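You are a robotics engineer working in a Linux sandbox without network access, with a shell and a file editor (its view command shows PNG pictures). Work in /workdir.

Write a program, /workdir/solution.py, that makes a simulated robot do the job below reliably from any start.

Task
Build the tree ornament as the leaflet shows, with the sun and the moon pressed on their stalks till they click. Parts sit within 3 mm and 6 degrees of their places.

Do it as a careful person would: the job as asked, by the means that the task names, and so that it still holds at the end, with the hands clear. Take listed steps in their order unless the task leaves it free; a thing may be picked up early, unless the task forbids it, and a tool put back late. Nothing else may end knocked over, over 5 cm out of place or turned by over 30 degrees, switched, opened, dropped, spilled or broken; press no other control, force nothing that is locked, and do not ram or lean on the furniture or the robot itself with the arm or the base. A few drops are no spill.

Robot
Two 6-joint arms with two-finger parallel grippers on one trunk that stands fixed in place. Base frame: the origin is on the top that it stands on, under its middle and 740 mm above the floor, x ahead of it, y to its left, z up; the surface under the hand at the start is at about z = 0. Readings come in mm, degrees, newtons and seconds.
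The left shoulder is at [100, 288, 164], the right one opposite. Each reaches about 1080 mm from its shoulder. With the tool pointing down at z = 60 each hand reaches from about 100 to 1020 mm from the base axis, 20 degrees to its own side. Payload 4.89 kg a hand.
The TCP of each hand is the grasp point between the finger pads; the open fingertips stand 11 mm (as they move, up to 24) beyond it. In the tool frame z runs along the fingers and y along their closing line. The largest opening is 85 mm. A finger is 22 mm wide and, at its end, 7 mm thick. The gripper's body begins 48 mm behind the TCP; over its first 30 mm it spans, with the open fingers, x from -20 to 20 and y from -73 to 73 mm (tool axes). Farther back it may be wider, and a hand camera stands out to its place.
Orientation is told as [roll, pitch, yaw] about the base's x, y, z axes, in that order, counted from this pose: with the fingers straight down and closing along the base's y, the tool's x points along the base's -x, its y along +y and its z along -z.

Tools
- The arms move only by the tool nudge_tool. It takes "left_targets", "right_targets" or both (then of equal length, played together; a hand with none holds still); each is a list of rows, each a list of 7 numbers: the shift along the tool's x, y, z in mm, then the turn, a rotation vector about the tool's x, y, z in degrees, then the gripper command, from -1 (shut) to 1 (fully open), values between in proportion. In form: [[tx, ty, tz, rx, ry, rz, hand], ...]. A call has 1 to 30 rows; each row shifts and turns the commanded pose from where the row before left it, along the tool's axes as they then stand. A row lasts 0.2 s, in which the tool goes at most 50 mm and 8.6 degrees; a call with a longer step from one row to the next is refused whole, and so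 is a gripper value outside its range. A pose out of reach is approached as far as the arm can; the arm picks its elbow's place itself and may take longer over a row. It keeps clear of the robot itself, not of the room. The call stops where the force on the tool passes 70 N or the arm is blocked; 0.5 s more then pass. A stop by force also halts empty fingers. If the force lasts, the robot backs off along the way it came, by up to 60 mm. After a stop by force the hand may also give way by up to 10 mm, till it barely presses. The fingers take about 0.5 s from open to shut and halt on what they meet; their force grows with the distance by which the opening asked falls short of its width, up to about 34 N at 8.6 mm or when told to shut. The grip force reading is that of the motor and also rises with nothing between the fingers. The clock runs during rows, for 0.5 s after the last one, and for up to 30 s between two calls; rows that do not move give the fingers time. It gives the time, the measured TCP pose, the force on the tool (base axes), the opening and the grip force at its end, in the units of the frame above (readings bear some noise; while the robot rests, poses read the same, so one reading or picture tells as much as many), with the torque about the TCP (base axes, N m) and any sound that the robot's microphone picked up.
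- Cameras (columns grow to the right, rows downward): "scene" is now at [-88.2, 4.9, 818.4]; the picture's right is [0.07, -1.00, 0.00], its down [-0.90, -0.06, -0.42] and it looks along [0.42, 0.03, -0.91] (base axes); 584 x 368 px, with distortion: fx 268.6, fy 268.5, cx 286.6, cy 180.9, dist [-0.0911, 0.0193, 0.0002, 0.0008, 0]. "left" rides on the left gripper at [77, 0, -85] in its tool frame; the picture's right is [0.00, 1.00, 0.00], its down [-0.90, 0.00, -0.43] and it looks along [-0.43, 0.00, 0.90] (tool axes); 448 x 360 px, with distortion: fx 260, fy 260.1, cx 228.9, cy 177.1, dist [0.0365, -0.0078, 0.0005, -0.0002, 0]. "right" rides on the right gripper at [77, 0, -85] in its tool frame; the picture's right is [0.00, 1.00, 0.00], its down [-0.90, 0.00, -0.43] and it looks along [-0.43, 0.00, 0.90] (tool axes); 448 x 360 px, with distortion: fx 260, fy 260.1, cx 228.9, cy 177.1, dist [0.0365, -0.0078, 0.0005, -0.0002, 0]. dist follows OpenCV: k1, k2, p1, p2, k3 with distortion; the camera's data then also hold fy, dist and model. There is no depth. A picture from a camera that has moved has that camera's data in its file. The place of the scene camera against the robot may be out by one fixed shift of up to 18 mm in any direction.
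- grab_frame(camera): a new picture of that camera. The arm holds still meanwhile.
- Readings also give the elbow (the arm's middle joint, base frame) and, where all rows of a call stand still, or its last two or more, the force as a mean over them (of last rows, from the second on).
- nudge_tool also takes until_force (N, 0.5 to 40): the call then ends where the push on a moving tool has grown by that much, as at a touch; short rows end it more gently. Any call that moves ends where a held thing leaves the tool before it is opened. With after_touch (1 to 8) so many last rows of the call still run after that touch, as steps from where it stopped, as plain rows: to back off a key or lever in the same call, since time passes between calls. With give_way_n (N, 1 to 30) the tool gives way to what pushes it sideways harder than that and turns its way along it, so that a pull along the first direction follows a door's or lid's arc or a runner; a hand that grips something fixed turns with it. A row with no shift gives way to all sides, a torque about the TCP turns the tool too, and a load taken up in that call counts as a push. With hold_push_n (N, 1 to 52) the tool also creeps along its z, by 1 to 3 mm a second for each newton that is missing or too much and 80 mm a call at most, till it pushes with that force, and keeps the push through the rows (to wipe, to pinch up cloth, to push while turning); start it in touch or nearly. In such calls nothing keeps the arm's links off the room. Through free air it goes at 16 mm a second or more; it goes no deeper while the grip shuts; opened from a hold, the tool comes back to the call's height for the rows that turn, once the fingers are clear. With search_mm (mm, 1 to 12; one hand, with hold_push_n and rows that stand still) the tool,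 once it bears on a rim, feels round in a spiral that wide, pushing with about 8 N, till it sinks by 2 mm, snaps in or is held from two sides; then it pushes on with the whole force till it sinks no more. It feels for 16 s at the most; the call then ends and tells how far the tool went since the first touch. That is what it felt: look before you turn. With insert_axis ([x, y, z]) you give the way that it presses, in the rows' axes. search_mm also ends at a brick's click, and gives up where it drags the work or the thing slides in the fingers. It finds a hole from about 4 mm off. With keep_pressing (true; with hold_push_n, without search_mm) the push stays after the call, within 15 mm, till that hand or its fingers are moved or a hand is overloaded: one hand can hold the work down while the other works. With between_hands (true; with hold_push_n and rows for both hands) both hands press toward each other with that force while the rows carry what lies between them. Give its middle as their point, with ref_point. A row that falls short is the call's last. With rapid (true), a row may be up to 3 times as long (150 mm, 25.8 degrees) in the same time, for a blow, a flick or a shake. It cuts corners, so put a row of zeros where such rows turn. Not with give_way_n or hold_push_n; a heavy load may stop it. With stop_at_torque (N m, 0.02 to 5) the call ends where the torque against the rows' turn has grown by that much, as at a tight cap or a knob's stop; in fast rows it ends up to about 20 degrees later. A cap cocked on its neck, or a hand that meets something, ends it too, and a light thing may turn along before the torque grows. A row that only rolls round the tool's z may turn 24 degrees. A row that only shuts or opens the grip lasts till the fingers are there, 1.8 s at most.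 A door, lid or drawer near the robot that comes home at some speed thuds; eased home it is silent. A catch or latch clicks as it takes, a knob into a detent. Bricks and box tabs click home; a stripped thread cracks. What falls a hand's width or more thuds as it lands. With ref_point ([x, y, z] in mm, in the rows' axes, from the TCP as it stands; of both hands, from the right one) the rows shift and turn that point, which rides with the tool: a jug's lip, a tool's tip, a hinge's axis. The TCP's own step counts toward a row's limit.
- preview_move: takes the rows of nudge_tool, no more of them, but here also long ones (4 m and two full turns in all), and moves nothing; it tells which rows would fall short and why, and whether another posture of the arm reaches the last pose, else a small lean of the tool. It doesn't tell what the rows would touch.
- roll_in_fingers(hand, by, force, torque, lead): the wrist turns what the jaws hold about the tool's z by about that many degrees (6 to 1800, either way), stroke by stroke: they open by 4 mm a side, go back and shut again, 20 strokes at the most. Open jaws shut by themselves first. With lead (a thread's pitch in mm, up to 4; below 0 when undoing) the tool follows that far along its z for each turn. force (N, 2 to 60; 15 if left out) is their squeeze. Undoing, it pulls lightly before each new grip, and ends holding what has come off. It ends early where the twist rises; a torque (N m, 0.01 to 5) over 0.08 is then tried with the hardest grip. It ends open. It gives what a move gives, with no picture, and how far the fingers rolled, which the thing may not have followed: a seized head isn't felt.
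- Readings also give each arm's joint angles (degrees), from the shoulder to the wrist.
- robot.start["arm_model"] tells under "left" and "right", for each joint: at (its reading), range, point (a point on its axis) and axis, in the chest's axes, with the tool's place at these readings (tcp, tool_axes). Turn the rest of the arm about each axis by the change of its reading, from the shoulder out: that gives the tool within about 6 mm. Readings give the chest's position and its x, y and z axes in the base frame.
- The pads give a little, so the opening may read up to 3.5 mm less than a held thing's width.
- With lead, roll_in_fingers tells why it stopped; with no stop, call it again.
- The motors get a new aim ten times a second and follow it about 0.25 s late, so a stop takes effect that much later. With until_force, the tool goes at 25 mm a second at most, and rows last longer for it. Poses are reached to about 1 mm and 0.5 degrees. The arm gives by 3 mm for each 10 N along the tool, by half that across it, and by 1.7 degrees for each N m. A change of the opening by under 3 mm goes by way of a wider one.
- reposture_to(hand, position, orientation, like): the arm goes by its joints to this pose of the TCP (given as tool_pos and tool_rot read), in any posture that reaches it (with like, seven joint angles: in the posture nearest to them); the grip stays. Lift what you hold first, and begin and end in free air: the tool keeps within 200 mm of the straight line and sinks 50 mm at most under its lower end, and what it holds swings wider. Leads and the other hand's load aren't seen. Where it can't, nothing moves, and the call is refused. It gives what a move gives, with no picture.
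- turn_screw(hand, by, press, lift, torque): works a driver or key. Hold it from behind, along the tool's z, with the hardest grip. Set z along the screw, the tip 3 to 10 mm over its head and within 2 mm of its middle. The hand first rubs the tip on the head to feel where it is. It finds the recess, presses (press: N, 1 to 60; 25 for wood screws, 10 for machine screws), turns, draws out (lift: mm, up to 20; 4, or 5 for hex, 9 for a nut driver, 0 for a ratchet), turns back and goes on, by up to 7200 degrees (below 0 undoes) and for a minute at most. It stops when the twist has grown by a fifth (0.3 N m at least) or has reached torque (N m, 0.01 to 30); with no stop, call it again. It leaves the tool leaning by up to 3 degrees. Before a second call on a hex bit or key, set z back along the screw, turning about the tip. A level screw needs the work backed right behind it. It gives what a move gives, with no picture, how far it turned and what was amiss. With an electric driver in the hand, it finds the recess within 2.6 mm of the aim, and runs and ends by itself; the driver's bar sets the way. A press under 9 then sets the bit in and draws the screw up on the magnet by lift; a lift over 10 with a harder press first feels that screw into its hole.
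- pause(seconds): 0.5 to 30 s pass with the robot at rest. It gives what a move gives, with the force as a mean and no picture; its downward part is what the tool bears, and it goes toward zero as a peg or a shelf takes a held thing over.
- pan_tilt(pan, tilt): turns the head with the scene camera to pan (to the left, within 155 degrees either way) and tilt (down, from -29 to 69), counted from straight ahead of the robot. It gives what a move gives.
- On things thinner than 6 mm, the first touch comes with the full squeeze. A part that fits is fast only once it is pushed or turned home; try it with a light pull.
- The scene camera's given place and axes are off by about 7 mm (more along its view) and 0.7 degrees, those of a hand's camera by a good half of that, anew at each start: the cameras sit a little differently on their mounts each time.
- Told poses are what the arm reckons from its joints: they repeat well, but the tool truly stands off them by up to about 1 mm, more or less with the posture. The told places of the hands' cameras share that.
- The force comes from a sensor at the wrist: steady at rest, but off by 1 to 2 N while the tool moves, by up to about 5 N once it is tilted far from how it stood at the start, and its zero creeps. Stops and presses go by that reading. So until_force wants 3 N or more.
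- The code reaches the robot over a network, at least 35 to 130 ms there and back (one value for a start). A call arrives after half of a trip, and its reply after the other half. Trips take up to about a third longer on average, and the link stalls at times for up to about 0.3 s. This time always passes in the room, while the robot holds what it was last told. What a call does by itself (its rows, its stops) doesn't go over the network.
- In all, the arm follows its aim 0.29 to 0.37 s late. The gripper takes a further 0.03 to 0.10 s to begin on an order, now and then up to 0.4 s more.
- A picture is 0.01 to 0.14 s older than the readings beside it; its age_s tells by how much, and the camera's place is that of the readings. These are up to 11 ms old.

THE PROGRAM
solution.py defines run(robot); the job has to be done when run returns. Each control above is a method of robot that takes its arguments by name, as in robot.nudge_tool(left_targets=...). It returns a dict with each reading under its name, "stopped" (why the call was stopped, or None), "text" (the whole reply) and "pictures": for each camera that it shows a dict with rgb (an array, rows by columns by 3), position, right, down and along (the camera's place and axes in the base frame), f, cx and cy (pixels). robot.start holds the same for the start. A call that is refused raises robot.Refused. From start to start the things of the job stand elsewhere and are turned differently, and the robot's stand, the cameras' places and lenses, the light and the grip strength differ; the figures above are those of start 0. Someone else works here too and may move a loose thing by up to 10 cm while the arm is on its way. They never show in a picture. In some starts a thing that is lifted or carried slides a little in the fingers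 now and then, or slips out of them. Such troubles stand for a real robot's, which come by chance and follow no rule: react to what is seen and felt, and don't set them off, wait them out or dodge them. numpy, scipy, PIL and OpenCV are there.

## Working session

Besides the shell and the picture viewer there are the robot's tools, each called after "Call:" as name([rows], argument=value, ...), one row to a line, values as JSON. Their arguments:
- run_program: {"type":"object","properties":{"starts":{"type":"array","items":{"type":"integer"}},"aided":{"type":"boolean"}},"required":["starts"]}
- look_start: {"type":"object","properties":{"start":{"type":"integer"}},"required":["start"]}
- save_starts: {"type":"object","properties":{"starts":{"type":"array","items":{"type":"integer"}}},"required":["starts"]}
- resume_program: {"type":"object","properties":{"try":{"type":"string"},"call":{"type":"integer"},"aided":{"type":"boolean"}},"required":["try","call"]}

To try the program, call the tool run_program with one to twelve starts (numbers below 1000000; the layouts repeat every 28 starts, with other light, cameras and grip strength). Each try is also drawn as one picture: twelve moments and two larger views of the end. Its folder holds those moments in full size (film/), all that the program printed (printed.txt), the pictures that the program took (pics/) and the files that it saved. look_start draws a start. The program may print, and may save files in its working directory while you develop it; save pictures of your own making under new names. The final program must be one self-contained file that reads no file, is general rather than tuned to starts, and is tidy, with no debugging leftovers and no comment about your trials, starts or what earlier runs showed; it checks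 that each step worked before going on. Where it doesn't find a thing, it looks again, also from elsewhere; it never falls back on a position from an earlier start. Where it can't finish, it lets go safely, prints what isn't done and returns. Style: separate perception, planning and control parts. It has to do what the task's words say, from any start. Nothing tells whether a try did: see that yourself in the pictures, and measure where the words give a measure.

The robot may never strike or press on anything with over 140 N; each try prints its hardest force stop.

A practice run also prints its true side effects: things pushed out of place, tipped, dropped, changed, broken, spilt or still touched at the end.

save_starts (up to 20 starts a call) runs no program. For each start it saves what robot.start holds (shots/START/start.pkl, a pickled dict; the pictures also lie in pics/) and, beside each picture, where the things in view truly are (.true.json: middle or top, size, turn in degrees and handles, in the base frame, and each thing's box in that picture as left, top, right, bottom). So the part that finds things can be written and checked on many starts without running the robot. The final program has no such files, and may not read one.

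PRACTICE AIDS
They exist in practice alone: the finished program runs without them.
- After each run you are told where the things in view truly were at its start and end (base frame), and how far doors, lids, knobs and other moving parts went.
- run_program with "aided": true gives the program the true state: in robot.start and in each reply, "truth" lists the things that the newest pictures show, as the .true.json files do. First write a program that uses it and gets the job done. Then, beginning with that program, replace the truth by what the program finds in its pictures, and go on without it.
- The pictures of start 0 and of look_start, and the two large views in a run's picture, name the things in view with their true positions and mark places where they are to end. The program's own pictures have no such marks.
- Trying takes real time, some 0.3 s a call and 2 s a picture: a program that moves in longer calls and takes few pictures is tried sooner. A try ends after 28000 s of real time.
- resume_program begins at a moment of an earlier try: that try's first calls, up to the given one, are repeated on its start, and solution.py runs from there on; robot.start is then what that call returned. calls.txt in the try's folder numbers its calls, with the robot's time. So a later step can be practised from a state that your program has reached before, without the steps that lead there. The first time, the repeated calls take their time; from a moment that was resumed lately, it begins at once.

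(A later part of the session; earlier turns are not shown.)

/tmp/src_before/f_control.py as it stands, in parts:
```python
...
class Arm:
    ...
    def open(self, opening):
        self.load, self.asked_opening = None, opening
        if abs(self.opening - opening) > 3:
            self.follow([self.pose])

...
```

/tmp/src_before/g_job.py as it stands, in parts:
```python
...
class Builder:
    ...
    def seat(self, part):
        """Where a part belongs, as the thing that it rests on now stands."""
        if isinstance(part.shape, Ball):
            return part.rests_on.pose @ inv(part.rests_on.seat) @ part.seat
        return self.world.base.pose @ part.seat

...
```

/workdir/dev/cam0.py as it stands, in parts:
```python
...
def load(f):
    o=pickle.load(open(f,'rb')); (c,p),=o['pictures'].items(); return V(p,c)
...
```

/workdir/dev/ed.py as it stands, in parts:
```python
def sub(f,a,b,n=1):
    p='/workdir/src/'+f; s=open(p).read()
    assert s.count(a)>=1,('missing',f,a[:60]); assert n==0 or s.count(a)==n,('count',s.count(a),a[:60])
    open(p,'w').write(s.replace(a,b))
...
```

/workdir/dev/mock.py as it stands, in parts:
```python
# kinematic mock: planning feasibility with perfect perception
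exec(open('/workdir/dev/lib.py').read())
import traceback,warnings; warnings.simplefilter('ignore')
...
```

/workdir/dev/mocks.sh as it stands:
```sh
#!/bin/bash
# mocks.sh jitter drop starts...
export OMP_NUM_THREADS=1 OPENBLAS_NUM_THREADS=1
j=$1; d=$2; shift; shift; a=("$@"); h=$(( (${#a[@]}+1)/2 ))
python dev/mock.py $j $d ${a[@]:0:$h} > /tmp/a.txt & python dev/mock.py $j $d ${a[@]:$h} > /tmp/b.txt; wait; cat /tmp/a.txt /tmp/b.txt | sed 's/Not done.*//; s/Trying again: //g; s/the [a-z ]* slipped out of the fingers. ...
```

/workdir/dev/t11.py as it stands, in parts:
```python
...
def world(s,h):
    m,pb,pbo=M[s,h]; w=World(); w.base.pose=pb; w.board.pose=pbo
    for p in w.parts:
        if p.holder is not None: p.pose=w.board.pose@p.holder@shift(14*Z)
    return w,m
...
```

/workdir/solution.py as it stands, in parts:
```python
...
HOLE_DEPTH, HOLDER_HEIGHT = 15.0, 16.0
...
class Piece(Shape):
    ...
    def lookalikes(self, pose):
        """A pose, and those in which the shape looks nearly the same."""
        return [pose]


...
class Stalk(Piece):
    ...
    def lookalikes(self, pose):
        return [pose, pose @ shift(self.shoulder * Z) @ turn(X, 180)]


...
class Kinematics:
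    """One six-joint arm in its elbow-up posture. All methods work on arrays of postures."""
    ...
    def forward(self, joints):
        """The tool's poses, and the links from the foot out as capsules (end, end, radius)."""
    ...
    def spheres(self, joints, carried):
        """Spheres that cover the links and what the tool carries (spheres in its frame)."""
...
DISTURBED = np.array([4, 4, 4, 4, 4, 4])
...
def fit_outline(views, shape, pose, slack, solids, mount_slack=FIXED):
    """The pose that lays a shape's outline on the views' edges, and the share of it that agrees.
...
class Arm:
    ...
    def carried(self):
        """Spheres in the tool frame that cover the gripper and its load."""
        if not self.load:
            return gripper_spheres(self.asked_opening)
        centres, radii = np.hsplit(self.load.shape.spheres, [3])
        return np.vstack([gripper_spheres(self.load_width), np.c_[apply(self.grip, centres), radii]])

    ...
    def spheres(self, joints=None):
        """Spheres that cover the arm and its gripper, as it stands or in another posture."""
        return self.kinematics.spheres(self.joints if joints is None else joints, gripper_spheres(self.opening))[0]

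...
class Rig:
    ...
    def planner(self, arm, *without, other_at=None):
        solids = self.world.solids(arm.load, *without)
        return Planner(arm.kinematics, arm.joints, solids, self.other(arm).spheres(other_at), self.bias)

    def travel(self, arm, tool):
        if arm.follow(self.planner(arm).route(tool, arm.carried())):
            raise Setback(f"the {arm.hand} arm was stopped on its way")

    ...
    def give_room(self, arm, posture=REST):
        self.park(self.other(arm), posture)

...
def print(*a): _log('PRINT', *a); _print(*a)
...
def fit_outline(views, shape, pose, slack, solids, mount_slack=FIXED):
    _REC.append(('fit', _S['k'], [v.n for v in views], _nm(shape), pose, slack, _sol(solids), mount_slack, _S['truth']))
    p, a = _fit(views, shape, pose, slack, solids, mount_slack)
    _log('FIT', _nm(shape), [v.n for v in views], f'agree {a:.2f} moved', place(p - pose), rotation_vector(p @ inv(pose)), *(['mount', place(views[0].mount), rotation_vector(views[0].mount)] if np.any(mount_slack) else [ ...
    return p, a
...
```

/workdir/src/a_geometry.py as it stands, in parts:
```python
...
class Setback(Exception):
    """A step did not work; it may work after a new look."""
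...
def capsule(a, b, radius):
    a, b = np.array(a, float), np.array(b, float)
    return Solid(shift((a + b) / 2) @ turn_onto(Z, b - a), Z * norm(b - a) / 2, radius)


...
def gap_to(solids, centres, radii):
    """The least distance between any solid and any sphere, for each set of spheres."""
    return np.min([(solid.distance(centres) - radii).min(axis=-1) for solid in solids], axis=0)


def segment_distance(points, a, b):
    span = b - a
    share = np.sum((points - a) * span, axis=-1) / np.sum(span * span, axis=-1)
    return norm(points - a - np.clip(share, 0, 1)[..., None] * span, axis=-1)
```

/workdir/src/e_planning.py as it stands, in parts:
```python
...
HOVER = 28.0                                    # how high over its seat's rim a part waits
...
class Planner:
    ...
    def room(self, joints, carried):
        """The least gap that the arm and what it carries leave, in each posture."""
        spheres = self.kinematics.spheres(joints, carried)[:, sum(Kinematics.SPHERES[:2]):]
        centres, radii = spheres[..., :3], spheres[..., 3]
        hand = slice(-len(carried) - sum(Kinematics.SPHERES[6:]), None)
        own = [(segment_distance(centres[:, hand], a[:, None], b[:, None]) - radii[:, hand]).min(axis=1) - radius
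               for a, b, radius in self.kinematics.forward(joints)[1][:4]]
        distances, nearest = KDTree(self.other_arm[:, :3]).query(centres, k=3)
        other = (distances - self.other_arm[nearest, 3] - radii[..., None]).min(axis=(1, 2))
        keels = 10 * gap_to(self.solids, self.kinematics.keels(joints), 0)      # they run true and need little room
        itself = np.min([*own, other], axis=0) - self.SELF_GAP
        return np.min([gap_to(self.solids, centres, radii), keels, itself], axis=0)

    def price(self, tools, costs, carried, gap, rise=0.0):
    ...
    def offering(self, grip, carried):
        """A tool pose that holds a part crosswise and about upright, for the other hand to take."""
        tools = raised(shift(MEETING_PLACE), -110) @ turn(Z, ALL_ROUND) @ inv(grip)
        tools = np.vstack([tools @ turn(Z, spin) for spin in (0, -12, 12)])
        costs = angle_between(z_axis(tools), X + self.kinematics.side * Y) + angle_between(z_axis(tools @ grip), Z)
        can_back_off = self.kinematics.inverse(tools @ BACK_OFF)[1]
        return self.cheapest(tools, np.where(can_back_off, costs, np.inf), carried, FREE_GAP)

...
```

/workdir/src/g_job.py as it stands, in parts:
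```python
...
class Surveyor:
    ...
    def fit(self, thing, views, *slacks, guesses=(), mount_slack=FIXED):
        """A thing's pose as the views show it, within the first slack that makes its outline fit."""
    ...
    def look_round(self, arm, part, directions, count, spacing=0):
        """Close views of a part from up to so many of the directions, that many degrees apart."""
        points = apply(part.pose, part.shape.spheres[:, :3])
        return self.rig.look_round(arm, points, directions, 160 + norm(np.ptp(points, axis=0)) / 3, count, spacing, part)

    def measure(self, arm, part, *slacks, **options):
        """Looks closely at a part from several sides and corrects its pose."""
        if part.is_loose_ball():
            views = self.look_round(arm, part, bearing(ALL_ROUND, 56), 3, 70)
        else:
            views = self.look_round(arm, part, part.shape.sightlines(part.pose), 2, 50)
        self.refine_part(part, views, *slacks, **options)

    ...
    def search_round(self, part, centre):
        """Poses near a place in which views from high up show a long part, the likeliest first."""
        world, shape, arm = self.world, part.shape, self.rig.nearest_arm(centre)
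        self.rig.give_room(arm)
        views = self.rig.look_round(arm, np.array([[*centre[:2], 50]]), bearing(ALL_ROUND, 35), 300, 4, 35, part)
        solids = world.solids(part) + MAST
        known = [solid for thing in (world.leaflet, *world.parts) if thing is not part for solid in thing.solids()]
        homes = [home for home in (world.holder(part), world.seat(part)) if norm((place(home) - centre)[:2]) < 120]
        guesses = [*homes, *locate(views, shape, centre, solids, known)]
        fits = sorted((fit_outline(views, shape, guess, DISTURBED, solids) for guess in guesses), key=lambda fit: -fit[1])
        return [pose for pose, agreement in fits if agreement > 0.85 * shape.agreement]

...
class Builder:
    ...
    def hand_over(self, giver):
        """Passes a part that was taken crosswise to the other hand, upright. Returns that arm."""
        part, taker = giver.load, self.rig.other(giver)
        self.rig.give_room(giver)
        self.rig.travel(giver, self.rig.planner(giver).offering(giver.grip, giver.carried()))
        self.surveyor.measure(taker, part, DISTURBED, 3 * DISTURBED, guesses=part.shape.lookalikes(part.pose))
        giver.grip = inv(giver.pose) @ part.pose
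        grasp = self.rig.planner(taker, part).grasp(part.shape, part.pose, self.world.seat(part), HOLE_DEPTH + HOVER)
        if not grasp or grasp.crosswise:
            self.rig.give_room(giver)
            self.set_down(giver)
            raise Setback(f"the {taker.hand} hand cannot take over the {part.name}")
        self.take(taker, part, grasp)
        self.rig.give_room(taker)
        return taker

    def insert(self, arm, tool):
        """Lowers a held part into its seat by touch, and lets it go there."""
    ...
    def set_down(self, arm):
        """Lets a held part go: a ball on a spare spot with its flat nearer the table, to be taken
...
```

```bash
cd /workdir; cat dev/ed.py; python - <<'P'
import sys; sys.path.insert(0,'/workdir/dev')
from ed import *
sub('src/e_planning.py','''        hand = slice(-len(carried) - sum(Kinematics.SPHERES[6:]), None)
        own = [(segment_distance(centres[:, hand], a[:, None], b[:, None]) - radii[:, hand]).min(axis=1) - radius
               for a, b, radius in self.kinematics.forward(joints)[1][:4]]
        distances, nearest = KDTree(self.other_arm[:, :3]).query(centres, k=3)
        other = (distances - self.other_arm[nearest, 3] - radii[..., None]).min(axis=(1, 2))
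        keels = 10 * gap_to(self.solids, self.kinematics.keels(joints), 0)      # they run true and need little room
        itself = np.min([*own, other], axis=0) - self.SELF_GAP
        return np.min([gap_to(self.solids, centres, radii), keels, itself], axis=0)
''','''        links = self.kinematics.forward(joints)[1]
        wrist_and_hand = spheres[:, -len(carried) - sum(Kinematics.SPHERES[6:]):]
        own = [gap_to_capsules(wrist_and_hand, *link) for link in links[:4]]
        forearm = gap_to_capsules(spheres[:, -len(carried):], *links[5])
        distances, nearest = KDTree(self.other_arm[:, :3]).query(centres, k=3)
        other = (distances - self.other_arm[nearest, 3] - radii[..., None]).min(axis=(1, 2))
        keels = 10 * gap_to(self.solids, self.kinematics.keels(joints), 0)      # they run true and need little room
        itself = np.min([*own, other], axis=0) - self.SELF_GAP
        return np.min([gap_to(self.solids, centres, radii), keels, itself, forearm], axis=0)
''')
sub('src/a_geometry.py','''def segment_distance(points, a, b):
    span = b - a
    share = np.sum((points - a) * span, axis=-1) / np.sum(span * span, axis=-1)
    return norm(points - a - np.clip(share, 0, 1)[..., None] * span, axis=-1)
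''','''def gap_to_capsules(spheres, a, b, radius):
    """The least distance between each set of spheres (x, y, z, radius) and its own capsule."""
    offsets, span = spheres[..., :3] - a[:, None], (b - a)[:, None]
    share = np.clip(np.sum(offsets * span, axis=-1) / np.sum(span * span, axis=-1), 0, 1)
    return np.min(norm(offsets - share[..., None] * span, axis=-1) - spheres[..., 3], axis=1) - radius
''')
sub('src/g_job.py','''        part, taker = giver.load, self.rig.other(giver)
        self.rig.give_room(giver)
        self.rig.travel(giver, self.rig.planner(giver).offering(giver.grip, giver.carried()))
        self.surveyor.measure(taker, part, DISTURBED, 3 * DISTURBED, guesses=part.shape.lookalikes(part.pose))
        giver.grip = inv(giver.pose) @ part.pose
        grasp = self.rig.planner(taker, part).grasp(part.shape, part.pose, self.world.seat(part), HOLE_DEPTH + HOVER)
        if not grasp or grasp.crosswise:
            self.rig.give_room(giver)
            self.set_down(giver)
            raise Setback(f"the {taker.hand} hand cannot take over the {part.name}")
''','''        part, shape, taker = giver.load, giver.load.shape, self.rig.other(giver)
        self.rig.give_room(giver)
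        self.rig.travel(giver, self.rig.planner(giver).offering(giver.grip, giver.carried()))
        grasp = None
        with suppress(Setback):
            self.surveyor.measure(taker, part, DISTURBED, 3 * DISTURBED, guesses=shape.lookalikes(part.pose))
            giver.grip = inv(giver.pose) @ part.pose
            grasp = self.rig.planner(taker, part).grasp(shape, part.pose, self.world.seat(part), HOLE_DEPTH + HOVER)
        if not grasp or grasp.crosswise:
            self.rig.give_room(giver)
            self.set_down(giver)
            raise Setback(f"the {taker.hand} hand cannot take over the {part.name}")
''')
sub('src/g_job.py','''        return self.rig.look_round(arm, points, directions, 160 + norm(np.ptp(points, axis=0)) / 3, count, spacing, part)
''','''        distance = 160 + norm(np.ptp(points, axis=0)) / 3
        return self.rig.look_round(arm, points, directions, distance, count, spacing, part)
''')
sub('src/g_job.py','''        fits = sorted((fit_outline(views, shape, guess, DISTURBED, solids) for guess in guesses), key=lambda fit: -fit[1])
''','''        fits = [fit_outline(views, shape, guess, DISTURBED, solids) for guess in guesses]
        fits.sort(key=lambda fit: -fit[1])
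''')
P
dev/build.sh final; python - <<'P'
import ast,re,collections
s=open('/workdir/solution.py').read(); t=ast.parse(s)
names=set()
for n in ast.walk(t):
    if isinstance(n,(ast.FunctionDef,ast.ClassDef)): names.add(n.name)
    elif isinstance(n,ast.Name) and isinstance(n.ctx,ast.Store): names.add(n.id)
    elif isinstance(n,ast.Attribute) and isinstance(n.ctx,ast.Store): names.add(n.attr)
    elif isinstance(n,ast.alias): names.add(n.asname or n.name)
    elif isinstance(n,ast.arg): names.add(n.arg)
used=collections.Counter()
for n in ast.walk(t):
    if isinstance(n,ast.Name) and isinstance(n.ctx,ast.Load): used[n.id]+=1
    if isinstance(n,ast.Attribute) and isinstance(n.ctx,ast.Load): used[n.attr]+=1
print([n for n in names if not used[n]])
for f in ast.walk(t):
    if isinstance(f,ast.FunctionDef):
        st={n.id for n in ast.walk(f) if isinstance(n,ast.Name) and isinstance(n.ctx,ast.Store)}|{a.arg for a in f.args.args}
        ld={n.id for n in ast.walk(f) if isinstance(n,ast.Name) and isinstance(n.ctx,ast.Load)}
        if st-ld-{'_','self'}: print(f.name,st-ld-{'_','self'})
P
cat dev/lib.py
```

```text
def sub(f,a,b,n=1):
    p='/workdir/src/'+f; s=open(p).read()
    assert s.count(a)>=1,('missing',f,a[:60]); assert n==0 or s.count(a)==n,('count',s.count(a),a[:60])
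    open(p,'w').write(s.replace(a,b))
def between(f,a,b,new):
    p='/workdir/src/'+f; s=open(p).read(); i=s.index(a); j=s.index(b,i+1) if b else len(s)
    open(p,'w').write(s[:i]+new+s[j:])
1641 lines
['_', '__init__', 'run']
outline {'eye'}
outline {'eye'}
outline {'eye'}
grasps {'pose'}
sightlines {'pose'}
import glob,pickle,json,time,os,sys
for _f in sorted(glob.glob('/workdir/src/*.py')): exec(compile(open(_f).read(),_f,'exec'))
np.set_printoptions(precision=2,suppress=True,linewidth=200)
def truth(s):
    T={}
    for c in ('scene','left','right'):
        for t in json.load(open(f'/workdir/shots/{s}/pics/000_{c}.true.json'))['things']: T[t['name']]=t
    for n,o in (('blue ornament base',(2,0)),('teal resin tree half',(-90,-210)),('short wooden tree half',(-90,210))):
        if n in T: T['B']=np.array([T[n]['centre'][0]-o[0],T[n]['centre'][1]-o[1],0.])
    if s==8: T['orange sun ball']=dict(centre=[192,319,17],tilt=0,yaw=0)
    if s==12: T['orange sun ball']=dict(centre=[189,299,31],tilt=0,yaw=0)
    return T
S0=pickle.load(open('/workdir/shots/0/start.pkl','rb'))
KIN={h:Kinematics(h,S0) for h in HANDS}
def rspheres(o): return np.vstack([KIN[h].spheres(np.delete(o[h+'_joint angles'],2),gripper_spheres(o[h+'_opening']))[0] for h in HANDS])
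def pview(f,cam=None,mount=np.eye(4)):
    o=pickle.load(open(f,'rb')); p=o['pictures'][cam] if cam else list(o['pictures'].values())[0]
    if 'right_joint angles' in o: sp=rspheres(o)
    else:
        v=View(p,mount,np.zeros((0,4))); C=shift(CAMERA_PLACE); C[:3,:3]=np.c_[[0,1,0],[-.903,0,-.43],[-.43,0,.903]]
        sp=gripper_spheres(85); sp[:,:3]=apply(v.told@inv(C),sp[:,:3])
    v=View(p,mount,sp); v.o=o; v.rgb=p['rgb']; return v
def yaw(p): return np.degrees(np.arctan2(p[1,0],p[0,0]))
def draw(v,items,sc=2,crop=None):
    im=cv2.resize(np.ascontiguousarray(v.rgb[...,::-1]),None,fx=sc,fy=sc,interpolation=cv2.INTER_CUBIC)
    for P,col in items:
        for u in v.project(P): cv2.circle(im,tuple(np.int32(((u+.5)*sc-.5)*16)),16,col,-1,cv2.LINE_AA,4)
    if crop:
        c=(v.project(items[0][0]).mean(0)+.5)*sc; im=cv2.getRectSubPix(im,(crop,crop),tuple(np.round(c)))
    return im
def sheet(ims,cols,out='/workdir/v/m.png'):
    H=max(i.shape[0] for i in ims);W=max(i.shape[1] for i in ims)
    ims=[np.pad(i,((0,H-i.shape[0]),(0,W-i.shape[1]),(0,0))) for i in ims]
    ims+=[ims[0]*0]*(-len(ims)%cols)
    cv2.imwrite(out,np.vstack([np.hstack(ims[r:r+cols]) for r in range(0,len(ims),cols)]))Traceback (most recent call last):
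  File "<stdin>", line 3, in <module>
  File "/workdir/dev/ed.py", line 2, in sub
    p='/workdir/src/'+f; s=open(p).read()
                           ~~~~^^^
FileNotFoundError: [Errno 2] No such file or directory: '/workdir/src/src/e_planning.py'
```

```bash
cd /workdir; python - <<'P'
import sys; sys.path.insert(0,'/workdir/dev')
from ed import *
sub('e_planning.py','''        hand = slice(-len(carried) - sum(Kinematics.SPHERES[6:]), None)
        own = [(segment_distance(centres[:, hand], a[:, None], b[:, None]) - radii[:, hand]).min(axis=1) - radius
               for a, b, radius in self.kinematics.forward(joints)[1][:4]]
        distances, nearest = KDTree(self.other_arm[:, :3]).query(centres, k=3)
        other = (distances - self.other_arm[nearest, 3] - radii[..., None]).min(axis=(1, 2))
        keels = 10 * gap_to(self.solids, self.kinematics.keels(joints), 0)      # they run true and need little room
        itself = np.min([*own, other], axis=0) - self.SELF_GAP
        return np.min([gap_to(self.solids, centres, radii), keels, itself], axis=0)
''','''        links = self.kinematics.forward(joints)[1]
        wrist_and_hand = spheres[:, -len(carried) - sum(Kinematics.SPHERES[6:]):]
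        own = [gap_to_capsules(wrist_and_hand, *link) for link in links[:4]]
        forearm = gap_to_capsules(spheres[:, -len(carried):], *links[5])
        distances, nearest = KDTree(self.other_arm[:, :3]).query(centres, k=3)
        other = (distances - self.other_arm[nearest, 3] - radii[..., None]).min(axis=(1, 2))
        keels = 10 * gap_to(self.solids, self.kinematics.keels(joints), 0)      # they run true and need little room
        itself = np.min([*own, other], axis=0) - self.SELF_GAP
        return np.min([gap_to(self.solids, centres, radii), keels, itself, forearm], axis=0)
''')
sub('a_geometry.py','''def segment_distance(points, a, b):
    span = b - a
    share = np.sum((points - a) * span, axis=-1) / np.sum(span * span, axis=-1)
    return norm(points - a - np.clip(share, 0, 1)[..., None] * span, axis=-1)
''','''def gap_to_capsules(spheres, a, b, radius):
    """The least distance between each set of spheres (x, y, z, radius) and its own capsule."""
    offsets, span = spheres[..., :3] - a[:, None], (b - a)[:, None]
    share = np.clip(np.sum(offsets * span, axis=-1) / np.sum(span * span, axis=-1), 0, 1)
    return np.min(norm(offsets - share[..., None] * span, axis=-1) - spheres[..., 3], axis=1) - radius
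''')
sub('g_job.py','''        part, taker = giver.load, self.rig.other(giver)
        self.rig.give_room(giver)
        self.rig.travel(giver, self.rig.planner(giver).offering(giver.grip, giver.carried()))
        self.surveyor.measure(taker, part, DISTURBED, 3 * DISTURBED, guesses=part.shape.lookalikes(part.pose))
        giver.grip = inv(giver.pose) @ part.pose
        grasp = self.rig.planner(taker, part).grasp(part.shape, part.pose, self.world.seat(part), HOLE_DEPTH + HOVER)
        if not grasp or grasp.crosswise:
            self.rig.give_room(giver)
            self.set_down(giver)
            raise Setback(f"the {taker.hand} hand cannot take over the {part.name}")
''','''        part, shape, taker = giver.load, giver.load.shape, self.rig.other(giver)
        self.rig.give_room(giver)
        self.rig.travel(giver, self.rig.planner(giver).offering(giver.grip, giver.carried()))
        grasp = None
        with suppress(Setback):
            self.surveyor.measure(taker, part, DISTURBED, 3 * DISTURBED, guesses=shape.lookalikes(part.pose))
            giver.grip = inv(giver.pose) @ part.pose
            grasp = self.rig.planner(taker, part).grasp(shape, part.pose, self.world.seat(part), HOLE_DEPTH + HOVER)
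        if not grasp or grasp.crosswise:
            self.rig.give_room(giver)
            self.set_down(giver)
            raise Setback(f"the {taker.hand} hand cannot take over the {part.name}")
''')
sub('g_job.py','''        return self.rig.look_round(arm, points, directions, 160 + norm(np.ptp(points, axis=0)) / 3, count, spacing, part)
''','''        distance = 160 + norm(np.ptp(points, axis=0)) / 3
        return self.rig.look_round(arm, points, directions, distance, count, spacing, part)
''')
sub('g_job.py','''        fits = sorted((fit_outline(views, shape, guess, DISTURBED, solids) for guess in guesses), key=lambda fit: -fit[1])
''','''        fits = [fit_outline(views, shape, guess, DISTURBED, solids) for guess in guesses]
        fits.sort(key=lambda fit: -fit[1])
''')
P
dev/build.sh; dev/mocks.sh 0 - $(seq 0 27)
```

```text
1707 lines
0 sim 439 cpu 14 pics 65 ss:l3>3
1 sim 425 cpu 14 pics 65
2 sim 483 cpu 15 pics 72 ss:l3>60 ss:l0I>0 
3 sim 457 cpu 13 pics 65 mm:r5>5
4 sim 443 cpu 14 pics 65
5 sim 454 cpu 17 pics 65 mm:l16>16
6 sim 431 cpu 16 pics 65 ss:l4>4
7 sim 494 cpu 43 pics 72 mm:r58>36 mm:l29I>43 tr:r10>10 
8 sim 438 cpu 14 pics 65 mm:r2>2 ss:l18>18
9 sim 441 cpu 18 pics 65
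10 sim 482 cpu 23 pics 72 mm:r63>24 mm:r29I>38 
11 sim 429 cpu 16 pics 65 mm:r12>12 ss:l3>3
12 sim 434 cpu 13 pics 65 ss:l17>17
13 sim 429 cpu 16 pics 65
14 sim 445 cpu 13 pics 65 mm:r3>3 ss:l4>4
15 sim 454 cpu 14 pics 65 mm:r9>9 ss:r11>11
16 sim 451 cpu 13 pics 65 tr:r10>10
17 sim 460 cpu 14 pics 66 mm:r0I>0
18 sim 421 cpu 14 pics 65 mm:l7>7
19 sim 455 cpu 17 pics 65 mm:r34>34 ss:r13>13
20 sim 468 cpu 23 pics 68 mm:r14>14 ss:l7>7
21 sim 540 cpu 19 pics 77 mm:l6>6 ss:r21>60 ss:r0>48 ss:l0I>42 tr:r10>10 
22 sim 430 cpu 20 pics 65 mm:l13>13 tr:r10>10
23 sim 550 cpu 19 pics 79 mm:r50>24 mm:r56I>45 ss:l38>24 ss:l40I>29  
24 sim 436 cpu 20 pics 65 mm:r10>10 ss:r10>10
25 sim 503 cpu 22 pics 72 mm:r62>60 mm:r0I>0 tr:r10>10 
26 sim 454 cpu 13 pics 65 mm:l8>8
27 sim 429 cpu 13 pics 65 mm:l11>11 ss:l9>9
```

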